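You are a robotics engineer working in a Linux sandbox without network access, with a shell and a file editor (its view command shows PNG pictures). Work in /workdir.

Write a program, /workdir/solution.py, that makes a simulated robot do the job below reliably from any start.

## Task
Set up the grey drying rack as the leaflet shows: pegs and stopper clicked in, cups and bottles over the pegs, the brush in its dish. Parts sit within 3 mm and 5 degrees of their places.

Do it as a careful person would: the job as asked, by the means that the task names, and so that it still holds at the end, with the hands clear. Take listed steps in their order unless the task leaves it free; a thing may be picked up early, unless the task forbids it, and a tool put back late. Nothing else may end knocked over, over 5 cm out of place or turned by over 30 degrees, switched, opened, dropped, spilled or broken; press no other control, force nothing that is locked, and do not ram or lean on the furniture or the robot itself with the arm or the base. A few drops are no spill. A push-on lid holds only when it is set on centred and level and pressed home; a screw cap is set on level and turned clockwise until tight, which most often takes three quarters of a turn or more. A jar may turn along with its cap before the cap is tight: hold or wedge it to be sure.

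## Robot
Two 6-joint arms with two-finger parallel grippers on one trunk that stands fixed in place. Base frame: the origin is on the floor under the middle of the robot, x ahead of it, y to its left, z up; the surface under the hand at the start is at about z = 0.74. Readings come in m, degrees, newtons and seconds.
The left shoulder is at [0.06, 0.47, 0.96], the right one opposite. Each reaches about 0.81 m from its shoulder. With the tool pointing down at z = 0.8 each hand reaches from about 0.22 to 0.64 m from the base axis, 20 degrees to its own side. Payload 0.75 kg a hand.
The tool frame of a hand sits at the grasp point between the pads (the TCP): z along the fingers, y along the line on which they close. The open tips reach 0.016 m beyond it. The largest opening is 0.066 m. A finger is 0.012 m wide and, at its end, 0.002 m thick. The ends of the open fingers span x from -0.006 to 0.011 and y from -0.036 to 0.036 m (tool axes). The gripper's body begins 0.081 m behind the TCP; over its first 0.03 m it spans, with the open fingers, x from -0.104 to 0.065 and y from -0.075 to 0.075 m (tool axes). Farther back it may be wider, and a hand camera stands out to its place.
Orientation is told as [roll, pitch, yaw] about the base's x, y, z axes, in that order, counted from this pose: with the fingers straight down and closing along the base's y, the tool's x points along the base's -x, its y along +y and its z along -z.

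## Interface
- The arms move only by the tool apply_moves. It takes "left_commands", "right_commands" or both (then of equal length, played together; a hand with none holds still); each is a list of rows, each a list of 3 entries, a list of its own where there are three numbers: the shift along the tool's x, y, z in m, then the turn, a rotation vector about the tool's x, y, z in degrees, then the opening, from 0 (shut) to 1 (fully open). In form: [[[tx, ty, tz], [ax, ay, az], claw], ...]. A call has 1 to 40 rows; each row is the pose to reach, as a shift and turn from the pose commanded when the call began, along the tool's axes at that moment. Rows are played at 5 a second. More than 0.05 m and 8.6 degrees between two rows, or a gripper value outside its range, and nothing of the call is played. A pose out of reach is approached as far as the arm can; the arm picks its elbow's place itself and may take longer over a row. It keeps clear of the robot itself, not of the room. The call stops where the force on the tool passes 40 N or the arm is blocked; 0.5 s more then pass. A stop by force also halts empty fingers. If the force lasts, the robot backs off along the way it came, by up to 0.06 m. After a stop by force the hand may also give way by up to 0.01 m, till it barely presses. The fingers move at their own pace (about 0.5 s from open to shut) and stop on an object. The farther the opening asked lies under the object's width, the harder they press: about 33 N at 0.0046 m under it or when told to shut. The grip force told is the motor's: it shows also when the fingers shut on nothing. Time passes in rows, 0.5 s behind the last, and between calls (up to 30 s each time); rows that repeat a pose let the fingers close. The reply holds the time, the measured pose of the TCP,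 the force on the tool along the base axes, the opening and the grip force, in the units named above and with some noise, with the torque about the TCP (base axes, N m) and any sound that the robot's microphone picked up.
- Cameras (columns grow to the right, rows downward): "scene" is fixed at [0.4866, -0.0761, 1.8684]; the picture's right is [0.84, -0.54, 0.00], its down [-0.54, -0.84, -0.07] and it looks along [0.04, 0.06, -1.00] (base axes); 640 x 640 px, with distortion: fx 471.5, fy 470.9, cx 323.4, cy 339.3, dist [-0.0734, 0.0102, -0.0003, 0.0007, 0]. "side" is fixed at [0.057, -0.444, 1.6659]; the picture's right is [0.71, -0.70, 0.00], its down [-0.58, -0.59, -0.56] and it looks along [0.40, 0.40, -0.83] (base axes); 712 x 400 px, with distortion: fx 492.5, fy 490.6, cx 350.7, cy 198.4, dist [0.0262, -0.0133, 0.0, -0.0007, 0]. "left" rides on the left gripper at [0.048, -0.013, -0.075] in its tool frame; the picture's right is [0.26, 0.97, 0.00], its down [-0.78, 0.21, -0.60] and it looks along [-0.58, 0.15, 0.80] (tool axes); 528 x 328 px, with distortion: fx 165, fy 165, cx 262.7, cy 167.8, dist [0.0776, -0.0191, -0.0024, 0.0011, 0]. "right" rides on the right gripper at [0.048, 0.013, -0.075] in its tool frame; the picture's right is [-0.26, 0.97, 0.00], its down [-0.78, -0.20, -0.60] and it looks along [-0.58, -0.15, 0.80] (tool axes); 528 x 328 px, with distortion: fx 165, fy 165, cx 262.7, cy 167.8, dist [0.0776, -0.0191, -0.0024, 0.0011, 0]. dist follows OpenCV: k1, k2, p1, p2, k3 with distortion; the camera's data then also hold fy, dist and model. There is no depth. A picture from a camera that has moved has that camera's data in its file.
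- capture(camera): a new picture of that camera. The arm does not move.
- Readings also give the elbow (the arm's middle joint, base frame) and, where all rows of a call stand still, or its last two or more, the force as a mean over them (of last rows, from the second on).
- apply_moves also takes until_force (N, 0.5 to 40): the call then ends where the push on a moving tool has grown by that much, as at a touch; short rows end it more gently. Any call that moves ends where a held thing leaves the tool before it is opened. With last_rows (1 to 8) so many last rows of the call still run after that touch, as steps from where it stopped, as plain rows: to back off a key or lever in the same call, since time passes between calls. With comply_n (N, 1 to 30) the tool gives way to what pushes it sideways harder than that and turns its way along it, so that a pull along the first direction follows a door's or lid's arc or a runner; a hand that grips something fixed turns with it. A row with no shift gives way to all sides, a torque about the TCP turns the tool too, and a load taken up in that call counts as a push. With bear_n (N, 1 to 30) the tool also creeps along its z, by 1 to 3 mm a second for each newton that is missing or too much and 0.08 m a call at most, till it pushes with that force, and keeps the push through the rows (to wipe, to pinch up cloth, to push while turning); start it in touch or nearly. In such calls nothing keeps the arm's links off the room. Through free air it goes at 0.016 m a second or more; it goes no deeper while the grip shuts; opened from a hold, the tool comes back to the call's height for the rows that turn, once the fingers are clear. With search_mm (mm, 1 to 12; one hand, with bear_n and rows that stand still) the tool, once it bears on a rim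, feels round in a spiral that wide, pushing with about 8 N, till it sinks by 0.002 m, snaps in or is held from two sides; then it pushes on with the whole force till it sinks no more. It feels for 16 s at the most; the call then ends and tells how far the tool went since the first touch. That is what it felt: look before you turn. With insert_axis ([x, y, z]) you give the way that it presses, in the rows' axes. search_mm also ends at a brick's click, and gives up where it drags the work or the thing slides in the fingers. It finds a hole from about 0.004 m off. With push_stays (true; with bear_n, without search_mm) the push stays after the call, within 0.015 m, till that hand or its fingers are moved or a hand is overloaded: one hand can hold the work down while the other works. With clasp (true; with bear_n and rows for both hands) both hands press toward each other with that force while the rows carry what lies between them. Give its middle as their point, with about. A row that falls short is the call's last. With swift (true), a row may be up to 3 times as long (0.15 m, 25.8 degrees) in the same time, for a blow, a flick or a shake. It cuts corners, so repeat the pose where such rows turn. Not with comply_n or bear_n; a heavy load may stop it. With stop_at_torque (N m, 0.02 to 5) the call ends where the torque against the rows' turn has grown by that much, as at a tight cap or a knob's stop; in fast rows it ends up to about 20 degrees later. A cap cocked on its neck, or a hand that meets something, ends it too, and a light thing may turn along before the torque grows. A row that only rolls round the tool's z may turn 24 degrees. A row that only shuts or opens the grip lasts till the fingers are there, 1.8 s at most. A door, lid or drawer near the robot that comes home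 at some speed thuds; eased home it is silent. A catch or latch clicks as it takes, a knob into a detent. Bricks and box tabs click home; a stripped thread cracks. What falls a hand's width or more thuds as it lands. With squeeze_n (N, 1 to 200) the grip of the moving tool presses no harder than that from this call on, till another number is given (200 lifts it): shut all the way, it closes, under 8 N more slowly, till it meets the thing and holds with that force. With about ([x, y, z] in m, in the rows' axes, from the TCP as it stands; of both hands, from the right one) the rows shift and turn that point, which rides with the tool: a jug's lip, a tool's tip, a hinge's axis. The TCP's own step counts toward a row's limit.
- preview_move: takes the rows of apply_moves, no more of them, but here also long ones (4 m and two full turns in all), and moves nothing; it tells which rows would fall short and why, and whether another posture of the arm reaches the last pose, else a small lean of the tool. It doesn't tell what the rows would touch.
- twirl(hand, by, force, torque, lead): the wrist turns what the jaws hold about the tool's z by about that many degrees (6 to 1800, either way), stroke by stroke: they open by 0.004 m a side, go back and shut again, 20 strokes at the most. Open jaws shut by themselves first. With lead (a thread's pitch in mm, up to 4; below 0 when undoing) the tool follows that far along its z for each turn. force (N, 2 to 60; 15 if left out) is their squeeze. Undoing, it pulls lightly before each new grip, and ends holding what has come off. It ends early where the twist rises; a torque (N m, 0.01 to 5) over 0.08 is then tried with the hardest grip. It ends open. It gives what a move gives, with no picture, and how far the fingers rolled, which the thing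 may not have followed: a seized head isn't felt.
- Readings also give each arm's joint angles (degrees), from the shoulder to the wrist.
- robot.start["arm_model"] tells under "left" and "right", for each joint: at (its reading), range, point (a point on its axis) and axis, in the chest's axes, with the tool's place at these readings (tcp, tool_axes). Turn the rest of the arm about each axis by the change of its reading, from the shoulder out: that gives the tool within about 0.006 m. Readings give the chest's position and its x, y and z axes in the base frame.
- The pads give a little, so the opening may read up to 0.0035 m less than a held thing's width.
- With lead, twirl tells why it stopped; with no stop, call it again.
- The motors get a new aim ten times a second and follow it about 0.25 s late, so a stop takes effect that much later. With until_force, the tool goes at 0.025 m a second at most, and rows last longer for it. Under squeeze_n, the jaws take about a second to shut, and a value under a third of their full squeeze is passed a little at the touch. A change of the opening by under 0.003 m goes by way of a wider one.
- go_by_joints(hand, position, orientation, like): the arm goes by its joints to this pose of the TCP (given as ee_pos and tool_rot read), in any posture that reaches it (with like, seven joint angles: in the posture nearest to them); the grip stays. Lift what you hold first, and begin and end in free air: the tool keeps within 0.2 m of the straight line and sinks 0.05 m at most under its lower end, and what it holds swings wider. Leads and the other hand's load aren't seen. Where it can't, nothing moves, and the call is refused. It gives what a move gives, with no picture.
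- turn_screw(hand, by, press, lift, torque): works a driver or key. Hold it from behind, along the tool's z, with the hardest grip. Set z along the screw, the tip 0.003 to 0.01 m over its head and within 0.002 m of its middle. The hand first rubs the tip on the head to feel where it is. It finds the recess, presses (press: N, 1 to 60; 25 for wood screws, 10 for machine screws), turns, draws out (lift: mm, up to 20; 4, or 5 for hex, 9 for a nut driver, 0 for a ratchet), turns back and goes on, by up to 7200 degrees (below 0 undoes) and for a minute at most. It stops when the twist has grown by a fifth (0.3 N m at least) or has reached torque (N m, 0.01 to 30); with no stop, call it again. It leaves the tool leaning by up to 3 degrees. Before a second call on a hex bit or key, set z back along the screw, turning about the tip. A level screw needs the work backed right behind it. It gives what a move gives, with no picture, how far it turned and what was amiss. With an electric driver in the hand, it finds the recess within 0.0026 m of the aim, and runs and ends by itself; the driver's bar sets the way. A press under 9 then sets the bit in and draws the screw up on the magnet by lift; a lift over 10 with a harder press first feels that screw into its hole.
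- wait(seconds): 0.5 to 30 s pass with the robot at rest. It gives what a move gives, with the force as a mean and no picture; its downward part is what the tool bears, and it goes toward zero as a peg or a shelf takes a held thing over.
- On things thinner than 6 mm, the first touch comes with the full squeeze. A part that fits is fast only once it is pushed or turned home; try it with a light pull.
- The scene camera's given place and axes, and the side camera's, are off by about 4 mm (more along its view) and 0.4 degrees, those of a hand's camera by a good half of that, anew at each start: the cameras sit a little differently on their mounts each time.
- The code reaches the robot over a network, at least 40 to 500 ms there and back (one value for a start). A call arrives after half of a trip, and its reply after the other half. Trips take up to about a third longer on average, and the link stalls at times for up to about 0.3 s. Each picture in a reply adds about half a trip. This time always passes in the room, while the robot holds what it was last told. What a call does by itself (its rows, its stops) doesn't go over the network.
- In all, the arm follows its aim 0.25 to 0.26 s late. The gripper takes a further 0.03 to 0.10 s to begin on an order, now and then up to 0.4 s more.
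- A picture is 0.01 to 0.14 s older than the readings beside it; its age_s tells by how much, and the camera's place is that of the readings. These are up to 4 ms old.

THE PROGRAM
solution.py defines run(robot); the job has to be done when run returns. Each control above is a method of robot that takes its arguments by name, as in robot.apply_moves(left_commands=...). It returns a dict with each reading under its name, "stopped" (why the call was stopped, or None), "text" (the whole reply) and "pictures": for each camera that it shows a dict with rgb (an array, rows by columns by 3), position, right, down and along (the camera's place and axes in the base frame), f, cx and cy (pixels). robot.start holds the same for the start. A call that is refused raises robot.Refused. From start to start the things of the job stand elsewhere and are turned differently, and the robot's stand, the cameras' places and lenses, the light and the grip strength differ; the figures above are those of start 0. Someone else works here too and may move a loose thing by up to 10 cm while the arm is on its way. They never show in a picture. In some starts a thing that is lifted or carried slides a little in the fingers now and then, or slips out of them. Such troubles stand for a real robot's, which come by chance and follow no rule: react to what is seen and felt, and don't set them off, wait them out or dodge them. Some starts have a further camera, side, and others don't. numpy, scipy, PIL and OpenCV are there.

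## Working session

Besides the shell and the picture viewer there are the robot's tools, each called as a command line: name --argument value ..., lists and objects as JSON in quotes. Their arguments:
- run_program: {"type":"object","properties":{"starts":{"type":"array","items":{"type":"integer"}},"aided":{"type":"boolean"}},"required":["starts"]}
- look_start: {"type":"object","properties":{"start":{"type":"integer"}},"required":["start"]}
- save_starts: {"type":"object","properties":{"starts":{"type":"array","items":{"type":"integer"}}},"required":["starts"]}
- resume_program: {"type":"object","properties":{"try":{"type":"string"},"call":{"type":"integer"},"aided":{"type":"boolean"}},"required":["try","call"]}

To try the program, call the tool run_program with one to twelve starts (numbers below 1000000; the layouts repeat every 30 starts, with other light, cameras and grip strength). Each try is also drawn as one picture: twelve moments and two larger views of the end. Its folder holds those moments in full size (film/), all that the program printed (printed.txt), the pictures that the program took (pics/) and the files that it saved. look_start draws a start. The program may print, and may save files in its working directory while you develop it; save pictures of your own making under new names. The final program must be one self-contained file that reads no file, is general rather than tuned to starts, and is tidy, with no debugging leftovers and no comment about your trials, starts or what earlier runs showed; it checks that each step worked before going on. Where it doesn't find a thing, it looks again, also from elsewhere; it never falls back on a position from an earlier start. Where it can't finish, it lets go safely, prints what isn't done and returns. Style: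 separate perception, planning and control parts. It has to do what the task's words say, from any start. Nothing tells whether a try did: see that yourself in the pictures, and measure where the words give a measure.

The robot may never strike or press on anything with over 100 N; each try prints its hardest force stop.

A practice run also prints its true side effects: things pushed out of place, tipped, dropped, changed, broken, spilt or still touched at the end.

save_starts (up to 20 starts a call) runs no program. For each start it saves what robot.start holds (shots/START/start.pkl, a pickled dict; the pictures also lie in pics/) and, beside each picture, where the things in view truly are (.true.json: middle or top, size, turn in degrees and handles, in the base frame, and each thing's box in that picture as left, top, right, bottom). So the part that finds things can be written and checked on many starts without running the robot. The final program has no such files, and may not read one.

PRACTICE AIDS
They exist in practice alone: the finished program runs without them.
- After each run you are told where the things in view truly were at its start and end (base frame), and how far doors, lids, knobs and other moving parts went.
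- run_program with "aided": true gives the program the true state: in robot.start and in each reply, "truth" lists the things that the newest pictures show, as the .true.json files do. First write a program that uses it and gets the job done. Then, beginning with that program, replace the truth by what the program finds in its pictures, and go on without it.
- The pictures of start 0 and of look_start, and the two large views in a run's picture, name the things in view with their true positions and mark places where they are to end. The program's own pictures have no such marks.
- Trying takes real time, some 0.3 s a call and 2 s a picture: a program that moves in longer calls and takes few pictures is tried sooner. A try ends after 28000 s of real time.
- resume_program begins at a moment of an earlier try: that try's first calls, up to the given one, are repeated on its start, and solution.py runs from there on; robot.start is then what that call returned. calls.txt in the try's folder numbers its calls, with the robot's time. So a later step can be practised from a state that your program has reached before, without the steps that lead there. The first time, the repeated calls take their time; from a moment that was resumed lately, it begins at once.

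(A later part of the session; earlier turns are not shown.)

run_program --starts '[14,15,16,17,18,19,20,21,22,23,24,25]' --aided true

```text
start 14: the program ran to its end; ended at 364 s after 161 calls; force stops 0; side effects: none; picture: runs/013_start14/film.png
truly, at the start (base frame, m): grey drying rack middle [0.52, 0.014, 0.753], turned -92.0 degrees; yellow espresso cup middle [0.424, -0.321, 0.772], turned -95.0 degrees; blue espresso cup middle [0.416, -0.404, 0.772], turned -95.0 degrees; orange espresso cup middle [0.431, -0.238, 0.772], turned -95.0 degrees; orange espresso cup middle [0.517, -0.246, 0.772], turned -95.0 degrees; yellow espresso cup middle [0.51, -0.329, 0.772], turned -95.0 degrees; blue espresso cup middle [0.502, -0.411, 0.772], turned -95.0 degrees; pink drinking bottle middle [0.626, -0.399, 0.814], turned -95.0 degrees; purple drinking bottle middle [0.636, -0.28, 0.814], turned -95.0 degrees; white brush dish middle [0.59, 0.257, 0.756], turned -90.0 degrees; round pot brush middle [0.585, 0.402, 0.777], turned -90.0 degrees; short white peg middle [0.435, 0.41, 0.766], turned -90.0 degrees; short white peg middle [0.435, 0.332, 0.766], turned -90.0 degrees; short white peg middle [0.435, 0.254, 0.766], turned -90.0 degrees; short white peg middle [0.507, 0.41, 0.766], turned -90.0 degrees; short white peg middle [0.507, 0.332, 0.766], turned -90.0 degrees
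truly, at the end (base frame, m): grey drying rack middle [0.52, 0.014, 0.753], turned -92.0 degrees; yellow espresso cup middle [0.424, -0.321, 0.772], turned -95.0 degrees; blue espresso cup middle [0.416, -0.404, 0.772], turned -95.0 degrees; orange espresso cup middle [0.431, -0.238, 0.772], turned -95.0 degrees; orange espresso cup middle [0.517, -0.246, 0.772], turned -95.0 degrees; yellow espresso cup middle [0.51, -0.329, 0.772], turned -95.0 degrees; blue espresso cup middle [0.502, -0.411, 0.772], turned -95.0 degrees; pink drinking bottle middle [0.626, -0.399, 0.814], turned -95.0 degrees; purple drinking bottle middle [0.636, -0.28, 0.814], turned -95.0 degrees; white brush dish middle [0.304, -0.29, 0.752], turned -161.0 degrees; round pot brush middle [0.213, 0.049, 0.761], turned -17.0 degrees; short white peg middle [0.435, 0.41, 0.766], turned -90.0 degrees; short white peg middle [0.435, 0.332, 0.766], turned -90.0 degrees; short white peg middle [0.435, 0.254, 0.766], turned -90.0 degrees; short white peg middle [0.507, 0.41, 0.766], turned -90.0 degrees; short white peg middle [0.507, 0.332, 0.766], turned -90.0 degrees
Trying again, because the left arm has stopped (stopped in row 3 (left hand): the held thing left the tool; the commanded pose is now the measured one).
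Trying again, because the right arm has stopped (stopped in row 9 (right hand): the held thing left the tool; the commanded pose is now the measured one).
Trying again, because there is no way to move the brush.
Trying again, because there is no way to move the brush.
Trying again, because there is no way to move the brush.
Stopped, because there is no way to move the brush.
Not done: short peg, short peg, short peg, short peg, short peg, short peg, tall peg, tall peg, stopper, dish, yellow cup, blue cup, orange cup, orange cup, yellow cup, blue cup, brush, pink bottle, purple bottle

start 15: the program ran to its end; ended at 1256 s after 675 calls; force stops 6, the hardest at 40 N; side effects: none; picture: runs/013_start15/film.png
truly, at the start (base frame, m): grey drying rack middle [0.557, 0.016, 0.753], turned -93.0 degrees; yellow espresso cup middle [0.421, -0.343, 0.772], turned -88.0 degrees; blue espresso cup middle [0.423, -0.426, 0.772], turned -88.0 degrees; orange espresso cup middle [0.419, -0.26, 0.772], turned -88.0 degrees; orange espresso cup middle [0.505, -0.257, 0.772], turned -88.0 degrees; yellow espresso cup middle [0.507, -0.34, 0.772], turned -88.0 degrees; blue espresso cup middle [0.509, -0.423, 0.772], turned -88.0 degrees; pink drinking bottle middle [0.631, -0.397, 0.814], turned -88.0 degrees; purple drinking bottle middle [0.627, -0.277, 0.814], turned -88.0 degrees; white brush dish middle [0.59, 0.257, 0.756], turned -90.0 degrees; round pot brush middle [0.585, 0.402, 0.777], turned -90.0 degrees; short white peg middle [0.435, 0.41, 0.766], turned -90.0 degrees; short white peg middle [0.435, 0.332, 0.766], turned -90.0 degrees; short white peg middle [0.435, 0.254, 0.766], turned -90.0 degrees; short white peg middle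 [0.507, 0.41, 0.766], turned -90.0 degrees; short white peg middle [0.507, 0.332, 0.766], turned -90.0 degrees
truly, at the end (base frame, m): grey drying rack middle [0.388, 0.003, 0.753], turned -85.0 degrees; yellow espresso cup middle [0.375, 0.121, 0.782], turned -90.0 degrees; blue espresso cup middle [0.381, 0.04, 0.782], turned -37.0 degrees; orange espresso cup middle [0.388, -0.042, 0.782], turned -67.0 degrees; orange espresso cup middle [0.293, 0.115, 0.782], turned -74.0 degrees; yellow espresso cup middle [0.3, 0.034, 0.782], turned -70.0 degrees; blue espresso cup middle [0.306, -0.048, 0.782], turned -34.0 degrees; pink drinking bottle middle [0.459, 0.124, 0.824], turned -69.0 degrees; purple drinking bottle middle [0.467, 0.024, 0.824], turned -56.0 degrees; white brush dish middle [0.472, -0.105, 0.766], turned 125.0 degrees; round pot brush middle [0.471, -0.106, 0.791], turned -171.0 degrees; short white peg middle [0.383, 0.04, 0.776], turned -132.0 degrees; short white peg middle [0.308, -0.048, 0.776], turned -134.0 degrees; short white peg middle [0.389, -0.041, 0.776], turned -119.0 degrees; short white peg middle [0.294, 0.115, 0.776], turned -142.0 degrees; short white peg middle [0.376, 0.122, 0.776], turned -120.0 degrees
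Trying again, because the dish is not where it was.
Trying again, because the rack is not back in its place.
Trying again, because the rack is not back in its place.
Trying again, because the rack is not back in its place.
Trying again, because the rack is not back in its place.
Trying again, because the rack is not back in its place.
Stopped, because the rack is not back in its place.
Not done: putting the rack back

start 16: the program ran to its end; ended at 1254 s after 680 calls; force stops 6, the hardest at 40 N; side effects: none; picture: runs/013_start16/film.png
truly, at the start (base frame, m): grey drying rack middle [0.533, 0.009, 0.753], turned -96.0 degrees; yellow espresso cup middle [0.463, -0.347, 0.772], turned -92.0 degrees; blue espresso cup middle [0.46, -0.43, 0.772], turned -92.0 degrees; orange espresso cup middle [0.466, -0.264, 0.772], turned -92.0 degrees; orange espresso cup middle [0.552, -0.267, 0.772], turned -92.0 degrees; yellow espresso cup middle [0.549, -0.35, 0.772], turned -92.0 degrees; blue espresso cup middle [0.546, -0.433, 0.772], turned -92.0 degrees; pink drinking bottle middle [0.669, -0.414, 0.814], turned -92.0 degrees; purple drinking bottle middle [0.673, -0.294, 0.814], turned -92.0 degrees; white brush dish middle [0.595, 0.273, 0.756], turned -89.0 degrees; round pot brush middle [0.588, 0.418, 0.777], turned -89.0 degrees; short white peg middle [0.438, 0.424, 0.766], turned -89.0 degrees; short white peg middle [0.439, 0.346, 0.766], turned -89.0 degrees; short white peg middle [0.44, 0.268, 0.766], turned -89.0 degrees; short white peg middle [0.51, 0.425, 0.766], turned -89.0 degrees; short white peg middle [0.511, 0.347, 0.766], turned -89.0 degrees
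truly, at the end (base frame, m): grey drying rack middle [0.409, -0.003, 0.753], turned -86.0 degrees; yellow espresso cup middle [0.398, 0.115, 0.782], turned -91.0 degrees; blue espresso cup middle [0.403, 0.035, 0.782], turned -40.0 degrees; orange espresso cup middle [0.408, -0.047, 0.782], turned -66.0 degrees; orange espresso cup middle [0.315, 0.11, 0.782], turned -76.0 degrees; yellow espresso cup middle [0.321, 0.029, 0.782], turned -71.0 degrees; blue espresso cup middle [0.327, -0.053, 0.782], turned -37.0 degrees; pink drinking bottle middle [0.483, 0.117, 0.824], turned -56.0 degrees; purple drinking bottle middle [0.489, 0.017, 0.824], turned -57.0 degrees; white brush dish middle [0.491, -0.112, 0.766], turned -154.0 degrees; round pot brush middle [0.491, -0.113, 0.791], turned -168.0 degrees; short white peg middle [0.41, -0.047, 0.776], turned -129.0 degrees; short white peg middle [0.328, -0.052, 0.776], turned -135.0 degrees; short white peg middle [0.404, 0.035, 0.776], turned -113.0 degrees; short white peg middle [0.323, 0.03, 0.776], turned -145.0 degrees; short white peg middle [0.399, 0.117, 0.776], turned -120.0 degrees
Trying again, because the rack is not back in its place.
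Trying again, because the rack is not back in its place.
Trying again, because the rack is not back in its place.
Trying again, because the rack is not back in its place.
Trying again, because the rack is not back in its place.
Stopped, because the rack is not back in its place.
Not done: putting the rack back

start 17: the program ran to its end; ended at 371 s after 206 calls; force stops 0; side effects: none; picture: runs/013_start17/film.png
truly, at the start (base frame, m): grey drying rack middle [0.561, 0.01, 0.753], turned -90.0 degrees; yellow espresso cup middle [0.429, -0.308, 0.772], turned -98.0 degrees; blue espresso cup middle [0.418, -0.39, 0.772], turned -98.0 degrees; orange espresso cup middle [0.441, -0.225, 0.772], turned -98.0 degrees; orange espresso cup middle [0.526, -0.237, 0.772], turned -98.0 degrees; yellow espresso cup middle [0.515, -0.319, 0.772], turned -98.0 degrees; blue espresso cup middle [0.503, -0.401, 0.772], turned -98.0 degrees; pink drinking bottle middle [0.627, -0.395, 0.814], turned -98.0 degrees; purple drinking bottle middle [0.644, -0.276, 0.814], turned -98.0 degrees; white brush dish middle [0.588, 0.246, 0.756], turned -91.0 degrees; round pot brush middle [0.586, 0.391, 0.777], turned -91.0 degrees; short white peg middle [0.437, 0.403, 0.766], turned -91.0 degrees; short white peg middle [0.435, 0.325, 0.766], turned -91.0 degrees; short white peg middle [0.433, 0.247, 0.766], turned -91.0 degrees; short white peg middle [0.509, 0.401, 0.766], turned -91.0 degrees; short white peg middle [0.507, 0.323, 0.766], turned -91.0 degrees
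truly, at the end (base frame, m): grey drying rack middle [0.386, 0.004, 0.753], turned -85.0 degrees; yellow espresso cup middle [0.429, -0.308, 0.772], turned -98.0 degrees; blue espresso cup middle [0.418, -0.39, 0.772], turned -98.0 degrees; orange espresso cup middle [0.441, -0.225, 0.772], turned -98.0 degrees; orange espresso cup middle [0.526, -0.237, 0.772], turned -98.0 degrees; yellow espresso cup middle [0.515, -0.319, 0.772], turned -98.0 degrees; blue espresso cup middle [0.503, -0.401, 0.772], turned -98.0 degrees; pink drinking bottle middle [0.627, -0.395, 0.814], turned -98.0 degrees; purple drinking bottle middle [0.644, -0.276, 0.814], turned -98.0 degrees; white brush dish middle [0.309, -0.289, 0.752], turned -159.0 degrees; round pot brush middle [0.337, -0.481, 0.773], turned 148.0 degrees; short white peg middle [0.437, 0.403, 0.766], turned -91.0 degrees; short white peg middle [0.285, 0.451, 0.753], turned -24.0 degrees; short white peg middle [0.388, -0.04, 0.776], turned -119.0 degrees; short white peg middle [0.509, 0.401, 0.766], turned -91.0 degrees; short white peg middle [0.507, 0.323, 0.766], turned -91.0 degrees
Trying again, because the short peg is not in the hand.
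Trying again, because there is no way to move the short peg.
Trying again, because there is no way to move the short peg.
Trying again, because there is no way to move the short peg.
Trying again, because there is no way to move the short peg.
Stopped, because there is no way to move the short peg.
Not done: short peg, short peg, short peg, short peg, short peg, tall peg, tall peg, stopper, dish, yellow cup, blue cup, orange cup, orange cup, yellow cup, blue cup, brush, pink bottle, purple bottle

start 18: the program ran to its end; ended at 1216 s after 788 calls; force stops 0; side effects: none; picture: runs/013_start18/film.png
truly, at the start (base frame, m): grey drying rack middle [0.532, 0.008, 0.753], turned -95.0 degrees; yellow espresso cup middle [0.439, -0.32, 0.772], turned -92.0 degrees; blue espresso cup middle [0.436, -0.403, 0.772], turned -92.0 degrees; orange espresso cup middle [0.442, -0.237, 0.772], turned -92.0 degrees; orange espresso cup middle [0.528, -0.241, 0.772], turned -92.0 degrees; yellow espresso cup middle [0.525, -0.324, 0.772], turned -92.0 degrees; blue espresso cup middle [0.522, -0.407, 0.772], turned -92.0 degrees; pink drinking bottle middle [0.644, -0.389, 0.814], turned -92.0 degrees; purple drinking bottle middle [0.649, -0.269, 0.814], turned -92.0 degrees; white brush dish middle [0.59, 0.257, 0.756], turned -90.0 degrees; round pot brush middle [0.585, 0.402, 0.777], turned -90.0 degrees; short white peg middle [0.435, 0.41, 0.766], turned -90.0 degrees; short white peg middle [0.435, 0.332, 0.766], turned -90.0 degrees; short white peg middle [0.435, 0.254, 0.766], turned -90.0 degrees; short white peg middle [0.507, 0.41, 0.766], turned -90.0 degrees; short white peg middle [0.507, 0.332, 0.766], turned -90.0 degrees
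truly, at the end (base frame, m): grey drying rack middle [0.39, 0.008, 0.753], turned -86.0 degrees; yellow espresso cup middle [0.38, 0.127, 0.782], turned -82.0 degrees; blue espresso cup middle [0.385, 0.047, 0.782], turned 146.0 degrees; orange espresso cup middle [0.391, -0.036, 0.782], turned -69.0 degrees; orange espresso cup middle [0.297, 0.121, 0.782], turned -80.0 degrees; yellow espresso cup middle [0.302, 0.04, 0.782], turned -75.0 degrees; blue espresso cup middle [0.308, -0.041, 0.782], turned -40.0 degrees; pink drinking bottle middle [0.464, 0.128, 0.824], turned -15.0 degrees; purple drinking bottle middle [0.471, 0.029, 0.824], turned -60.0 degrees; white brush dish middle [0.473, -0.101, 0.766], turned -154.0 degrees; round pot brush middle [0.472, -0.103, 0.791], turned -168.0 degrees; short white peg middle [0.386, 0.046, 0.776], turned -133.0 degrees; short white peg middle [0.309, -0.042, 0.776], turned -133.0 degrees; short white peg middle [0.391, -0.036, 0.777], turned -114.0 degrees; short white peg middle [0.298, 0.122, 0.777], turned -137.0 degrees; short white peg middle [0.38, 0.128, 0.776], turned -122.0 degrees
Trying again, because the tall peg is not in the hand.
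Trying again, because there is no way to move the tall peg.
Trying again, because the blue cup is not in the hand.
Trying again, because the rack is not back in its place.
Trying again, because the rack is not back in its place.
Trying again, because the rack is not back in its place.
Trying again, because the rack is not back in its place.
Trying again, because the rack is not back in its place.
Stopped, because the rack is not back in its place.
Not done: putting the rack back

start 19: the program ran to its end; ended at 1182 s after 694 calls; force stops 6, the hardest at 40 N; side effects: none; picture: runs/013_start19/film.png
truly, at the start (base frame, m): grey drying rack middle [0.545, 0.024, 0.753], turned -90.0 degrees; yellow espresso cup middle [0.431, -0.349, 0.772], turned -93.0 degrees; blue espresso cup middle [0.427, -0.432, 0.772], turned -93.0 degrees; orange espresso cup middle [0.436, -0.266, 0.772], turned -93.0 degrees; orange espresso cup middle [0.522, -0.271, 0.772], turned -93.0 degrees; yellow espresso cup middle [0.517, -0.354, 0.772], turned -93.0 degrees; blue espresso cup middle [0.513, -0.436, 0.772], turned -93.0 degrees; pink drinking bottle middle [0.636, -0.42, 0.814], turned -93.0 degrees; purple drinking bottle middle [0.642, -0.3, 0.814], turned -93.0 degrees; white brush dish middle [0.59, 0.257, 0.756], turned -90.0 degrees; round pot brush middle [0.585, 0.402, 0.777], turned -90.0 degrees; short white peg middle [0.435, 0.41, 0.766], turned -90.0 degrees; short white peg middle [0.435, 0.332, 0.766], turned -90.0 degrees; short white peg middle [0.435, 0.254, 0.766], turned -90.0 degrees; short white peg middle [0.507, 0.41, 0.766], turned -90.0 degrees; short white peg middle [0.507, 0.332, 0.766], turned -90.0 degrees
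truly, at the end (base frame, m): grey drying rack middle [0.397, 0.007, 0.753], turned -85.0 degrees; yellow espresso cup middle [0.385, 0.126, 0.782], turned -79.0 degrees; blue espresso cup middle [0.392, 0.044, 0.782], turned -42.0 degrees; orange espresso cup middle [0.398, -0.037, 0.782], turned -69.0 degrees; orange espresso cup middle [0.302, 0.119, 0.782], turned -128.0 degrees; yellow espresso cup middle [0.309, 0.038, 0.782], turned -73.0 degrees; blue espresso cup middle [0.316, -0.044, 0.782], turned -38.0 degrees; pink drinking bottle middle [0.471, 0.128, 0.824], turned -72.0 degrees; purple drinking bottle middle [0.477, 0.027, 0.824], turned -59.0 degrees; white brush dish middle [0.481, -0.101, 0.766], turned -154.0 degrees; round pot brush middle [0.482, -0.102, 0.791], turned -167.0 degrees; short white peg middle [0.392, 0.045, 0.776], turned -127.0 degrees; short white peg middle [0.317, -0.043, 0.776], turned -131.0 degrees; short white peg middle [0.399, -0.037, 0.776], turned -115.0 degrees; short white peg middle [0.304, 0.12, 0.776], turned -136.0 degrees; short white peg middle [0.386, 0.127, 0.776], turned -119.0 degrees
Trying again, because the stopper is not in the hand.
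Trying again, because the orange cup is not in the hand.
Trying again, because the rack is not back in its place.
Trying again, because the rack is not back in its place.
Trying again, because the rack is not back in its place.
Trying again, because the rack is not back in its place.
Trying again, because the rack is not back in its place.
Stopped, because the rack is not back in its place.
Not done: putting the rack back

start 20: the program ran to its end; ended at 883 s after 582 calls; force stops 0; side effects: none; picture: runs/013_start20/film.png
truly, at the start (base frame, m): grey drying rack middle [0.529, 0.006, 0.753], turned -86.0 degrees; yellow espresso cup middle [0.435, -0.339, 0.772], turned -95.0 degrees; blue espresso cup middle [0.427, -0.422, 0.772], turned -95.0 degrees; orange espresso cup middle [0.443, -0.257, 0.772], turned -95.0 degrees; orange espresso cup middle [0.528, -0.265, 0.772], turned -95.0 degrees; yellow espresso cup middle [0.521, -0.347, 0.772], turned -95.0 degrees; blue espresso cup middle [0.513, -0.43, 0.772], turned -95.0 degrees; pink drinking bottle middle [0.636, -0.418, 0.814], turned -95.0 degrees; purple drinking bottle middle [0.648, -0.299, 0.814], turned -95.0 degrees; white brush dish middle [0.59, 0.257, 0.756], turned -90.0 degrees; round pot brush middle [0.585, 0.402, 0.777], turned -90.0 degrees; short white peg middle [0.435, 0.41, 0.766], turned -90.0 degrees; short white peg middle [0.435, 0.332, 0.766], turned -90.0 degrees; short white peg middle [0.435, 0.254, 0.766], turned -90.0 degrees; short white peg middle [0.507, 0.41, 0.766], turned -90.0 degrees; short white peg middle [0.507, 0.332, 0.766], turned -90.0 degrees
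truly, at the end (base frame, m): grey drying rack middle [0.392, 0.002, 0.753], turned -86.0 degrees; yellow espresso cup middle [0.381, 0.121, 0.782], turned -83.0 degrees; blue espresso cup middle [0.388, 0.04, 0.782], turned -45.0 degrees; orange espresso cup middle [0.393, -0.041, 0.782], turned -72.0 degrees; orange espresso cup middle [0.298, 0.115, 0.782], turned -66.0 degrees; yellow espresso cup middle [0.305, 0.033, 0.782], turned -76.0 degrees; blue espresso cup middle [0.311, -0.049, 0.782], turned -41.0 degrees; pink drinking bottle middle [0.636, -0.418, 0.814], turned -95.0 degrees; purple drinking bottle middle [0.648, -0.299, 0.814], turned -95.0 degrees; white brush dish middle [0.476, -0.107, 0.766], turned -155.0 degrees; round pot brush middle [0.315, -0.385, 0.762], turned 60.0 degrees; short white peg middle [0.393, -0.041, 0.777], turned -142.0 degrees; short white peg middle [0.312, -0.047, 0.777], turned -128.0 degrees; short white peg middle [0.387, 0.04, 0.776], turned -111.0 degrees; short white peg middle [0.305, 0.035, 0.777], turned -143.0 degrees; short white peg middle [0.381, 0.122, 0.777], turned -118.0 degrees
Trying again, because the dish is not in the hand.
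Trying again, because the brush is not in the hand.
Trying again, because the right arm has stopped (out of reach).
Clearing up again, because the right arm has stopped (out of reach).
Trying again, because the right arm has stopped (out of reach).
Clearing up again, because the right arm has stopped (out of reach).
Clearing up again, because the right arm has stopped (out of reach).
Clearing up again, because the right arm has stopped (out of reach).
Trying again, because the right arm has stopped (out of reach).
Clearing up again, because the right arm has stopped (out of reach).
Clearing up again, because the right arm has stopped (out of reach).
Clearing up again, because the right arm has stopped (out of reach).
Trying again, because the right arm has stopped (out of reach).
Clearing up again, because the right arm has stopped (out of reach).
Clearing up again, because the right arm has stopped (out of reach).
Clearing up again, because the right arm has stopped (out of reach).
Clearing up again, because the right arm has stopped (out of reach).
Clearing up again, because the right arm has stopped (out of reach).
Clearing up again, because the right arm has stopped (out of reach).
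Stopped, because the right arm has stopped (out of reach).
Not done: brush, pink bottle, purple bottle

start 21: the program ran to its end; ended at 1079 s after 593 calls; force stops 0; side effects: none; picture: runs/013_start21/film.png
truly, at the start (base frame, m): grey drying rack middle [0.568, 0.01, 0.753], turned -93.0 degrees; yellow espresso cup middle [0.425, -0.334, 0.772], turned -93.0 degrees; blue espresso cup middle [0.42, -0.417, 0.772], turned -93.0 degrees; orange espresso cup middle [0.43, -0.251, 0.772], turned -93.0 degrees; orange espresso cup middle [0.515, -0.256, 0.772], turned -93.0 degrees; yellow espresso cup middle [0.511, -0.339, 0.772], turned -93.0 degrees; blue espresso cup middle [0.506, -0.422, 0.772], turned -93.0 degrees; pink drinking bottle middle [0.629, -0.406, 0.814], turned -93.0 degrees; purple drinking bottle middle [0.636, -0.286, 0.814], turned -93.0 degrees; white brush dish middle [0.597, 0.255, 0.756], turned -90.0 degrees; round pot brush middle [0.591, 0.4, 0.777], turned -90.0 degrees; short white peg middle [0.441, 0.407, 0.766], turned -90.0 degrees; short white peg middle [0.441, 0.329, 0.766], turned -90.0 degrees; short white peg middle [0.442, 0.251, 0.766], turned -90.0 degrees; short white peg middle [0.513, 0.407, 0.766], turned -90.0 degrees; short white peg middle [0.513, 0.329, 0.766], turned -90.0 degrees
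truly, at the end (base frame, m): grey drying rack middle [0.383, 0.003, 0.753], turned -86.0 degrees; yellow espresso cup middle [0.372, 0.122, 0.782], turned -81.0 degrees; blue espresso cup middle [0.378, 0.04, 0.782], turned -43.0 degrees; orange espresso cup middle [0.384, -0.041, 0.782], turned -71.0 degrees; orange espresso cup middle [0.29, 0.116, 0.782], turned -80.0 degrees; yellow espresso cup middle [0.296, 0.035, 0.782], turned -74.0 degrees; blue espresso cup middle [0.301, -0.047, 0.782], turned -39.0 degrees; pink drinking bottle middle [0.608, -0.419, 0.814], turned -62.0 degrees; purple drinking bottle middle [0.635, -0.282, 0.814], turned -93.0 degrees; white brush dish middle [0.466, -0.107, 0.766], turned -168.0 degrees; round pot brush middle [0.466, -0.106, 0.791], turned -176.0 degrees; short white peg middle [0.384, -0.04, 0.776], turned -138.0 degrees; short white peg middle [0.303, -0.046, 0.776], turned -134.0 degrees; short white peg middle [0.379, 0.041, 0.776], turned -111.0 degrees; short white peg middle [0.297, 0.036, 0.777], turned -142.0 degrees; short white peg middle [0.373, 0.123, 0.776], turned -120.0 degrees
Trying again, because the right arm has stopped (out of reach).
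Clearing up again, because the right arm has stopped (out of reach).
Clearing up again, because the right arm has stopped (out of reach).
Clearing up again, because the right arm has stopped (out of reach).
Trying again, because the right arm has stopped (out of reach).
Clearing up again, because the right arm has stopped (out of reach).
Clearing up again, because the right arm has stopped (out of reach).
Clearing up again, because the right arm has stopped (out of reach).
Trying again, because the right arm has stopped (out of reach).
Clearing up again, because the right arm has stopped (out of reach).
Clearing up again, because the right arm has stopped (out of reach).
Clearing up again, because the right arm has stopped (out of reach).
Trying again, because the right arm has stopped (out of reach).
Clearing up again, because the right arm has stopped (out of reach).
Clearing up again, because the right arm has stopped (out of reach).
Clearing up again, because the right arm has stopped (out of reach).
Trying again, because the right arm has stopped (out of reach).
Clearing up again, because the right arm has stopped (out of reach).
Clearing up again, because the right arm has stopped (out of reach).
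Clearing up again, because the right arm has stopped (out of reach).
Clearing up again, because the right arm has stopped (out of reach).
Clearing up again, because the right arm has stopped (out of reach).
Clearing up again, because the right arm has stopped (out of reach).
Stopped, because the right arm has stopped (out of reach).
Not done: pink bottle, purple bottle

start 22: the program ran to its end; ended at 1237 s after 746 calls; force stops 0; side effects: none; picture: runs/013_start22/film.png
truly, at the start (base frame, m): grey drying rack middle [0.557, 0.013, 0.753], turned -95.0 degrees; yellow espresso cup middle [0.431, -0.356, 0.772], turned -93.0 degrees; blue espresso cup middle [0.426, -0.439, 0.772], turned -93.0 degrees; orange espresso cup middle [0.435, -0.273, 0.772], turned -93.0 degrees; orange espresso cup middle [0.521, -0.278, 0.772], turned -93.0 degrees; yellow espresso cup middle [0.517, -0.361, 0.772], turned -93.0 degrees; blue espresso cup middle [0.512, -0.443, 0.772], turned -93.0 degrees; pink drinking bottle middle [0.635, -0.427, 0.814], turned -93.0 degrees; purple drinking bottle middle [0.642, -0.308, 0.814], turned -93.0 degrees; white brush dish middle [0.588, 0.28, 0.756], turned -91.0 degrees; round pot brush middle [0.585, 0.425, 0.777], turned -91.0 degrees; short white peg middle [0.436, 0.435, 0.766], turned -91.0 degrees; short white peg middle [0.434, 0.357, 0.766], turned -91.0 degrees; short white peg middle [0.433, 0.279, 0.766], turned -91.0 degrees; short white peg middle [0.508, 0.434, 0.766], turned -91.0 degrees; short white peg middle [0.506, 0.356, 0.766], turned -91.0 degrees
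truly, at the end (base frame, m): grey drying rack middle [0.383, 0.001, 0.753], turned -86.0 degrees; yellow espresso cup middle [0.373, 0.12, 0.782], turned -93.0 degrees; blue espresso cup middle [0.378, 0.038, 0.782], turned -40.0 degrees; orange espresso cup middle [0.385, -0.044, 0.782], turned -69.0 degrees; orange espresso cup middle [0.291, 0.114, 0.782], turned -78.0 degrees; yellow espresso cup middle [0.296, 0.033, 0.782], turned -72.0 degrees; blue espresso cup middle [0.302, -0.05, 0.782], turned -36.0 degrees; pink drinking bottle middle [0.458, 0.122, 0.824], turned -26.0 degrees; purple drinking bottle middle [0.464, 0.02, 0.824], turned 95.0 degrees; white brush dish middle [0.465, -0.11, 0.766], turned -156.0 degrees; round pot brush middle [0.466, -0.109, 0.791], turned -171.0 degrees; short white peg middle [0.379, 0.038, 0.776], turned -134.0 degrees; short white peg middle [0.302, -0.049, 0.776], turned -140.0 degrees; short white peg middle [0.384, -0.043, 0.777], turned -119.0 degrees; short white peg middle [0.292, 0.115, 0.776], turned -133.0 degrees; short white peg middle [0.373, 0.121, 0.776], turned -123.0 degrees
Trying again, because the short peg is not in the hand.
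Trying again, because the short peg is not in the hand.
Trying again, because the purple bottle is not in the hand.
Trying again, because the left arm has stopped (out of reach).
Trying again, because the rack is not back in its place.
Trying again, because the rack is not back in its place.
Trying again, because the rack is not back in its place.
Trying again, because the rack is not back in its place.
Stopped, because the rack is not back in its place.
Not done: putting the rack back

start 23: the program ran to its end; ended at 682 s after 384 calls; force stops 0; side effects: none; picture: runs/013_start23/film.png
truly, at the start (base frame, m): grey drying rack middle [0.513, 0.02, 0.753], turned -93.0 degrees; yellow espresso cup middle [0.428, -0.329, 0.772], turned -84.0 degrees; blue espresso cup middle [0.436, -0.411, 0.772], turned -84.0 degrees; orange espresso cup middle [0.419, -0.246, 0.772], turned -84.0 degrees; orange espresso cup middle [0.505, -0.238, 0.772], turned -84.0 degrees; yellow espresso cup middle [0.513, -0.32, 0.772], turned -84.0 degrees; blue espresso cup middle [0.521, -0.403, 0.772], turned -84.0 degrees; pink drinking bottle middle [0.64, -0.368, 0.814], turned -84.0 degrees; purple drinking bottle middle [0.629, -0.249, 0.814], turned -84.0 degrees; white brush dish middle [0.61, 0.307, 0.756], turned -89.0 degrees; round pot brush middle [0.603, 0.451, 0.777], turned -89.0 degrees; short white peg middle [0.453, 0.457, 0.766], turned -89.0 degrees; short white peg middle [0.454, 0.379, 0.766], turned -89.0 degrees; short white peg middle [0.455, 0.301, 0.766], turned -89.0 degrees; short white peg middle [0.525, 0.458, 0.766], turned -89.0 degrees; short white peg middle [0.526, 0.38, 0.766], turned -89.0 degrees
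truly, at the end (base frame, m): grey drying rack middle [0.388, 0.001, 0.753], turned -86.0 degrees; yellow espresso cup middle [0.428, -0.329, 0.772], turned -84.0 degrees; blue espresso cup middle [0.436, -0.411, 0.772], turned -84.0 degrees; orange espresso cup middle [0.419, -0.246, 0.772], turned -84.0 degrees; orange espresso cup middle [0.505, -0.238, 0.772], turned -84.0 degrees; yellow espresso cup middle [0.513, -0.32, 0.772], turned -84.0 degrees; blue espresso cup middle [0.521, -0.403, 0.772], turned -84.0 degrees; pink drinking bottle middle [0.64, -0.368, 0.814], turned -84.0 degrees; purple drinking bottle middle [0.629, -0.249, 0.814], turned -84.0 degrees; white brush dish middle [0.312, -0.289, 0.752], turned -164.0 degrees; round pot brush middle [0.333, -0.479, 0.773], turned 143.0 degrees; short white peg middle [0.389, -0.043, 0.776], turned -138.0 degrees; short white peg middle [0.307, -0.049, 0.776], turned -140.0 degrees; short white peg middle [0.383, 0.039, 0.776], turned -119.0 degrees; short white peg middle [0.3, 0.034, 0.777], turned -148.0 degrees; short white peg middle [0.377, 0.121, 0.776], turned -126.0 degrees
Trying again, because the tall peg is not in the hand.
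Trying again, because there is no way to move the tall peg.
Trying again, because there is no way to move the tall peg.
Trying again, because there is no way to move the tall peg.
Trying again, because there is no way to move the tall peg.
Stopped, because there is no way to move the tall peg.
Not done: tall peg, stopper, dish, yellow cup, blue cup, orange cup, orange cup, yellow cup, blue cup, brush, pink bottle, purple bottle

start 24: the program ran to its end; ended at 1260 s after 763 calls; force stops 5, the hardest at 40 N; side effects: none; picture: runs/013_start24/film.png
truly, at the start (base frame, m): grey drying rack middle [0.522, 0.021, 0.753], turned -92.0 degrees; yellow espresso cup middle [0.428, -0.343, 0.772], turned -95.0 degrees; blue espresso cup middle [0.42, -0.426, 0.772], turned -95.0 degrees; orange espresso cup middle [0.435, -0.26, 0.772], turned -95.0 degrees; orange espresso cup middle [0.521, -0.268, 0.772], turned -95.0 degrees; yellow espresso cup middle [0.513, -0.351, 0.772], turned -95.0 degrees; blue espresso cup middle [0.506, -0.433, 0.772], turned -95.0 degrees; pink drinking bottle middle [0.63, -0.421, 0.814], turned -95.0 degrees; purple drinking bottle middle [0.64, -0.302, 0.814], turned -95.0 degrees; white brush dish middle [0.59, 0.257, 0.756], turned -90.0 degrees; round pot brush middle [0.585, 0.402, 0.777], turned -90.0 degrees; short white peg middle [0.435, 0.41, 0.766], turned -90.0 degrees; short white peg middle [0.435, 0.332, 0.766], turned -90.0 degrees; short white peg middle [0.435, 0.254, 0.766], turned -90.0 degrees; short white peg middle [0.507, 0.41, 0.766], turned -90.0 degrees; short white peg middle [0.507, 0.332, 0.766], turned -90.0 degrees
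truly, at the end (base frame, m): grey drying rack middle [0.45, -0.008, 0.753], turned -91.0 degrees; yellow espresso cup middle [0.447, 0.11, 0.782], turned -85.0 degrees; blue espresso cup middle [0.446, 0.029, 0.782], turned -48.0 degrees; orange espresso cup middle [0.445, -0.051, 0.782], turned -72.0 degrees; orange espresso cup middle [0.365, 0.111, 0.782], turned -83.0 degrees; yellow espresso cup middle [0.365, 0.03, 0.782], turned -94.0 degrees; blue espresso cup middle [0.363, -0.052, 0.782], turned -45.0 degrees; pink drinking bottle middle [0.531, 0.107, 0.824], turned -16.0 degrees; purple drinking bottle middle [0.532, 0.005, 0.824], turned -25.0 degrees; white brush dish middle [0.523, -0.124, 0.766], turned -158.0 degrees; round pot brush middle [0.521, -0.123, 0.791], turned -24.0 degrees; short white peg middle [0.366, -0.05, 0.777], turned -149.0 degrees; short white peg middle [0.448, -0.052, 0.776], turned -132.0 degrees; short white peg middle [0.449, 0.031, 0.777], turned -119.0 degrees; short white peg middle [0.368, 0.113, 0.777], turned -139.0 degrees; short white peg middle [0.449, 0.113, 0.777], turned -122.0 degrees
Trying again, because the orange cup is not in the hand.
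Trying again, because the brush is not in the hand.
Trying again, because the purple bottle is not in the hand.
Trying again, because the rack is not back in its place.
Trying again, because the rack is not back in its place.
Trying again, because the rack is not back in its place.
Trying again, because the rack is not back in its place.
Trying again, because the rack is not back in its place.
Stopped, because the rack is not back in its place.
Not done: putting the rack back

start 25: the program ran to its end; ended at 414 s after 186 calls; force stops 0; side effects: none; picture: runs/013_start25/film.png
truly, at the start (base frame, m): grey drying rack middle [0.568, 0.017, 0.753], turned -88.0 degrees; yellow espresso cup middle [0.433, -0.315, 0.772], turned -88.0 degrees; blue espresso cup middle [0.436, -0.398, 0.772], turned -88.0 degrees; orange espresso cup middle [0.431, -0.232, 0.772], turned -88.0 degrees; orange espresso cup middle [0.517, -0.23, 0.772], turned -88.0 degrees; yellow espresso cup middle [0.519, -0.313, 0.772], turned -88.0 degrees; blue espresso cup middle [0.521, -0.396, 0.772], turned -88.0 degrees; pink drinking bottle middle [0.643, -0.369, 0.814], turned -88.0 degrees; purple drinking bottle middle [0.64, -0.249, 0.814], turned -88.0 degrees; white brush dish middle [0.59, 0.296, 0.756], turned -96.0 degrees; round pot brush middle [0.599, 0.44, 0.777], turned -96.0 degrees; short white peg middle [0.451, 0.463, 0.766], turned -96.0 degrees; short white peg middle [0.443, 0.386, 0.766], turned -96.0 degrees; short white peg middle [0.435, 0.308, 0.766], turned -96.0 degrees; short white peg middle [0.522, 0.456, 0.766], turned -96.0 degrees; short white peg middle [0.515, 0.379, 0.766], turned -96.0 degrees
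truly, at the end (base frame, m): grey drying rack middle [0.385, 0.004, 0.753], turned -85.0 degrees; yellow espresso cup middle [0.433, -0.315, 0.772], turned -88.0 degrees; blue espresso cup middle [0.436, -0.398, 0.772], turned -88.0 degrees; orange espresso cup middle [0.431, -0.232, 0.772], turned -88.0 degrees; orange espresso cup middle [0.517, -0.23, 0.772], turned -88.0 degrees; yellow espresso cup middle [0.519, -0.313, 0.772], turned -88.0 degrees; blue espresso cup middle [0.521, -0.396, 0.772], turned -88.0 degrees; pink drinking bottle middle [0.643, -0.369, 0.814], turned -88.0 degrees; purple drinking bottle middle [0.64, -0.249, 0.814], turned -88.0 degrees; white brush dish middle [0.309, -0.288, 0.752], turned 172.0 degrees; round pot brush middle [0.309, -0.39, 0.773], turned 146.0 degrees; short white peg middle [0.451, 0.463, 0.766], turned -96.0 degrees; short white peg middle [0.443, 0.386, 0.766], turned -96.0 degrees; short white peg middle [0.434, 0.283, 0.757], turned -176.0 degrees; short white peg middle [0.522, 0.456, 0.766], turned -96.0 degrees; short white peg middle [0.515, 0.379, 0.766], turned -96.0 degrees
Trying again, because the short peg is not in the hand.
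Trying again, because there is no way to move the short peg.
Trying again, because there is no way to move the short peg.
Trying again, because there is no way to move the short peg.
Trying again, because there is no way to move the short peg.
Stopped, because there is no way to move the short peg.
Not done: short peg, short peg, short peg, short peg, short peg, short peg, tall peg, tall peg, stopper, dish, yellow cup, blue cup, orange cup, orange cup, yellow cup, blue cup, brush, pink bottle, purple bottle
```

```bash
cd /workdir && grep -E "TRUTH" runs/013_start*/log.txt | sed 's/runs.013_//; s/.log.txt//; s/\[ */[/g; s/  */ /g' | cut -c1-260; for s in 15 18 24; do echo == $s; grep -A14 "TRUTH checked" runs/013_start$s/log.txt | tail -n +2 | cut -c1-230; done
```

```text
start15: 587 1044.3 TRUTH assembled rack [386.4 4. ] 4.5 | yel[-0. -1.4] blu[-1.5 -0.5] ora[-1. -0.8] ora[-0.2 -0.8] yel[-0.7 -0.1] blu[-1.2 -0.3] pin[-1. 0.1] pur[-1.1 -1.3] whi[0.8 0.8] rou[2.8 0.6]
start15: 625 1126.4 TRUTH checked rack [386.6 4. ] 4.7 | yel[-0. -1.4] blu[-1.6 -0.5] ora[-1.3 -0.8] ora[-0.2 -0.7] yel[-0.8 0.1] blu[-1.5 -0.1] pin[-1. -0.2] pur[-1.3 -1.5] whi[0.3 0.5] rou[0.2 -0.5]
start16: 601 1049.2 TRUTH assembled rack [382.8 6.7] 3.8 | yel[0.1 -1.2] blu[-0.3 -0.4] ora[-0.8 -0.5] ora[-2.1 -1.6] yel[-0.5 -0.9] blu[-1. -1.1] pin[0.9 -1.9] pur[-0.7 -1. ] whi[-0.3 0.2] rou[1.7 -1. ]
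start16: 626 1120.7 TRUTH checked rack [382.8 6.7] 3.8 | yel[0.1 -1.2] blu[-0.3 -0.4] ora[-0.8 -0.5] ora[-2.1 -1.6] yel[-0.5 -0.9] blu[-1. -1.1] pin[0.9 -1.9] pur[-0.7 -1. ] whi[-0.3 0.2] rou[1.7 -1. ]
start18: 691 1045.7 TRUTH assembled rack [390.9 8.1] 3.9 | yel[0.1 -0.6] blu[-0.3 1.2] ora[0.1 0. ] ora[-1.1 -1. ] yel[-1.5 -0.2] blu[-1. 0.6] pin[0. -0.3] pur[0.3 0.5] whi[0.6 0.6] rou[-0.6 -1.3]
start18: 716 1110.2 TRUTH checked rack [390.9 8.1] 3.9 | yel[0.1 -0.6] blu[-0.3 1.2] ora[0.1 0. ] ora[-1.1 -1. ] yel[-1.5 -0.2] blu[-1. 0.6] pin[0. -0.3] pur[0.3 0.5] whi[0.6 0.6] rou[-0.6 -1.3]
start19: 618 1004.3 TRUTH assembled rack [396.6 8.1] 4.2 | yel[-0.8 -0.5] blu[0.1 -0.8] ora[-0.8 0. ] ora[-2.1 -1.4] yel[-1.1 -0.7] blu[-1.1 -0.9] pin[1.1 0.1] pur[-0.3 -1. ] whi[0.2 1.1] rou[1.1 0. ]
start19: 642 1063.9 TRUTH checked rack [396.6 8.1] 4.2 | yel[-0.8 -0.5] blu[0.1 -0.8] ora[-0.8 0. ] ora[-2.1 -1.4] yel[-1.1 -0.7] blu[-1.1 -0.9] pin[1.1 0.1] pur[-0.3 -1. ] whi[0.2 1.1] rou[1.1 0. ]
start22: 660 1064.4 TRUTH assembled rack [384. 0.8] 3.7 | yel[-0.3 -0.4] blu[-0.6 -0.5] ora[1.1 -0.8] ora[-0.5 -1.1] yel[-0.7 -0.2] blu[-0.1 -1.4] pin[0.7 1.2] pur[0.1 -1. ] whi[-0.3 -0.8] rou[0.8 0.1]
start22: 685 1130.5 TRUTH checked rack [384. 0.8] 3.7 | yel[-0.3 -0.4] blu[-0.6 -0.5] ora[1.1 -0.8] ora[-0.5 -1.1] yel[-0.7 -0.2] blu[-0.1 -1.4] pin[0.7 1.2] pur[0.1 -1. ] whi[-0.3 -0.8] rou[0.8 0.1]
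start24: 687 1075.8 TRUTH assembled rack [384.3 -1. ] 3.4 | yel[-1.3 -1.5] blu[-0.2 -1.8] ora[0. 0.1] ora[-0.4 -0.7] yel[-0.3 -0.8] blu[-1.2 -0.9] pin[-1.4 -0.6] pur[-0.3 -0.8] whi[-0.1 -0.6] rou[0.9 -0.7]
start24: 712 1140.1 TRUTH checked rack [384.3 -1. ] 3.4 | yel[-1.3 -1.5] blu[-0.2 -1.8] ora[0. 0.1] ora[-0.4 -0.7] yel[-0.3 -0.8] blu[-1.2 -0.9] pin[-1.4 -0.6] pur[-0.3 -0.8] whi[-0.1 -0.6] rou[0.9 -0.7]
== 15
 627 1131.7 rack seen [ 0.3  0.2 -0.6] [-0. -0.  0.] 0.81 368
 628 1134.6 push from [-10.2   1.   -0.2] [ 0.2 -0.  -0.2] [-4.2, 10.3, 4.3]
 629 1138.9    reply apply_moves stopped in row 18 (left hand): the force on the tool passed its limit at 40 N (the readings are from after the stop); the commanded pose is now the measured one ['stopped in row 18 (left hand): the
 629 1138.9 pushed [151.6   9.9  -0.1] [-152.1  -13.7   -1.2] [ 1.6  1.9 -0.8] [0.1, -1.9, 1.1]
 632 1146.2 rack located [(array([537.8,  13.5, 753.5]), 4.3, 0.12), (array([383.6,   1.9, 753.5]), 4.2, 0.84)]
 632 1146.2 TROUBLE the rack is not back in its place
 633 1146.2 rack located [(array([383.6,   1.9, 753.5]), 4.2, 0.83), (array([383.6,   1.9, 753.5]), 4.2, 0.83)]
 635 1152.6 rack seen [ 0.8 -0.2 -0.6] [-0. -0.  0.] 0.77 357
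 637 1156.9 push from [-10.1  -0.6  -0.5] [0.1 0.2 0. ] [-5.2, 11.4, 3.6]
 638 1161.3    reply apply_moves stopped in row 18 (left hand): the force on the tool passed its limit at 40 N (the readings are from after the stop); the commanded pose is now the measured one ['stopped in row 18 (left hand): the
 638 1161.3 pushed [151.6   9.6   0. ] [-152.8  -14.6   -3.3] [ 1.3  2.1 -0.7] [3.8, -8.8, -1.7]
 641 1168.6 rack located [(array([538.4,  13. , 753.5]), 4.0, 0.13), (array([383.8,   1.7, 753.5]), 4.3, 0.82)]
 641 1168.6 TROUBLE the rack is not back in its place
 642 1168.6 rack located [(array([383.8,   1.7, 753.5]), 4.3, 0.82), (array([383.8,   1.7, 753.5]), 4.3, 0.82)]
== 18
 718 1114.9 rack seen [ 0.5 -0.1 -0.6] [-0.  -0.  -0.2] 0.82 365
 719 1116.9    reply apply_moves None ["left hand out of reach, approached as far as the arm can: row 6 (row 6: the arm would meet the robot's body; short by 0.005 m and 0.0 degrees)"]
 720 1117.6    reply apply_moves None ["left hand out of reach, approached as far as the arm can: row 1 (row 1: the arm would meet the robot's body; short by 0.012 m and 1.0 degrees)"]
 721 1118.4    reply apply_moves None ["left hand out of reach, approached as far as the arm can: row 1 (row 1: the arm would meet the robot's body; short by 0.012 m and 1.0 degrees)"]
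 722 1119.1    reply apply_moves None ["left hand out of reach, approached as far as the arm can: row 1 (row 1: the arm would meet the robot's body; short by 0.011 m and 1.0 degrees)"]
 723 1119.9    reply apply_moves None ["left hand out of reach, approached as far as the arm can: row 1 (row 1: the arm would meet the robot's body; short by 0.011 m and 1.0 degrees)"]
 723 1119.9 push from [-12.   -1.4   8.8] [ 0.  -0.   0.2] [-2.7, 7.3, 3.5]
 724 1120.7    reply apply_moves None ["left hand out of reach, approached as far as the arm can: row 1 (row 1: the arm would meet the robot's body; short by 0.006 m and 1.0 degrees)"]
 724 1120.7 pushed [122.1  -0.2  -0.3] [-134.    -1.3    9.1] [ 0.  -0.   0.2] [-2.9, 6.3, 3.7]
 727 1127.4 rack located [(array([512.4,   9. , 753.5]), 4.7, 0.08), (array([390.2,   5.2, 753.5]), 3.7, 0.82)]
 727 1127.4 TROUBLE the rack is not back in its place
 728 1127.4 rack located [(array([390.2,   5.2, 753.5]), 3.7, 0.82), (array([390.2,   5.2, 753.5]), 3.7, 0.82)]
 730 1133.0 rack seen [-0.3 -0.4 -0.5] [-0.  0.  0.] 0.78 346
 731 1134.6    reply apply_moves None ["left hand out of reach, approached as far as the arm can: row 4 (row 4: the arm would meet the robot's body; short by 0.008 m and 0.0 degrees)"]
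== 24
 714 1144.8 rack seen [ 1.1  0.3 -0.9] [-0.  -0.  -0.1] 0.82 340
 715 1147.3 push from [-11.1   0.6   1.4] [ 0.1 -0.1 -0. ] [-3.5, 10.0, 4.5]
 716 1155.1 pushed [119.9  18.2   0.4] [-52.  -23.6  -0.1] [ 0.6  2.  -4.2] [-26.4, 18.4, 9.2]
 719 1162.1 rack located [(array([497.8,  22.5, 753.5]), 2.4, 0.05), (array([442.7,  -6.8, 753.6]), -0.7, 0.84)]
 719 1162.1 TROUBLE the rack is not back in its place
 720 1162.1 rack located [(array([442.8,  -6.8, 753.6]), -0.7, 0.83), (array([442.7,  -6.8, 753.6]), -0.7, 0.83)]
 722 1167.8 rack seen [-0.8  0.8 -1. ] [-0. -0.  0.] 0.87 393
 724 1171.2 push from [-10.1  -1.8   0.7] [-0.4 -0.2 -0. ] [0.6, -0.7, 4.2]
 725 1175.5    reply apply_moves stopped in row 19 (left hand): the force on the tool passed its limit at 40 N (the readings are from after the stop); the commanded pose is now the measured one ['stopped in row 19 (left hand): the
 725 1175.5 pushed [55.8 20.9  0. ] [-52.9 -19.3  -0.6] [ 1.1  2.5 -0.4] [2.0, -3.7, -0.3]
 728 1182.1 rack located [(array([498.6,  18.5, 753.5]), -1.2, 0.09), (array([443.5,  -7.1, 753.6]), -0.7, 0.85)]
 728 1182.1 TROUBLE the rack is not back in its place
 729 1182.1 rack located [(array([443.6,  -7.2, 753.6]), -0.7, 0.8), (array([443.5,  -7.1, 753.6]), -0.7, 0.85)]
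 731 1187.7 rack seen [-0.8  0.9 -0.8] [-0. -0.  0.] 0.82 361
```

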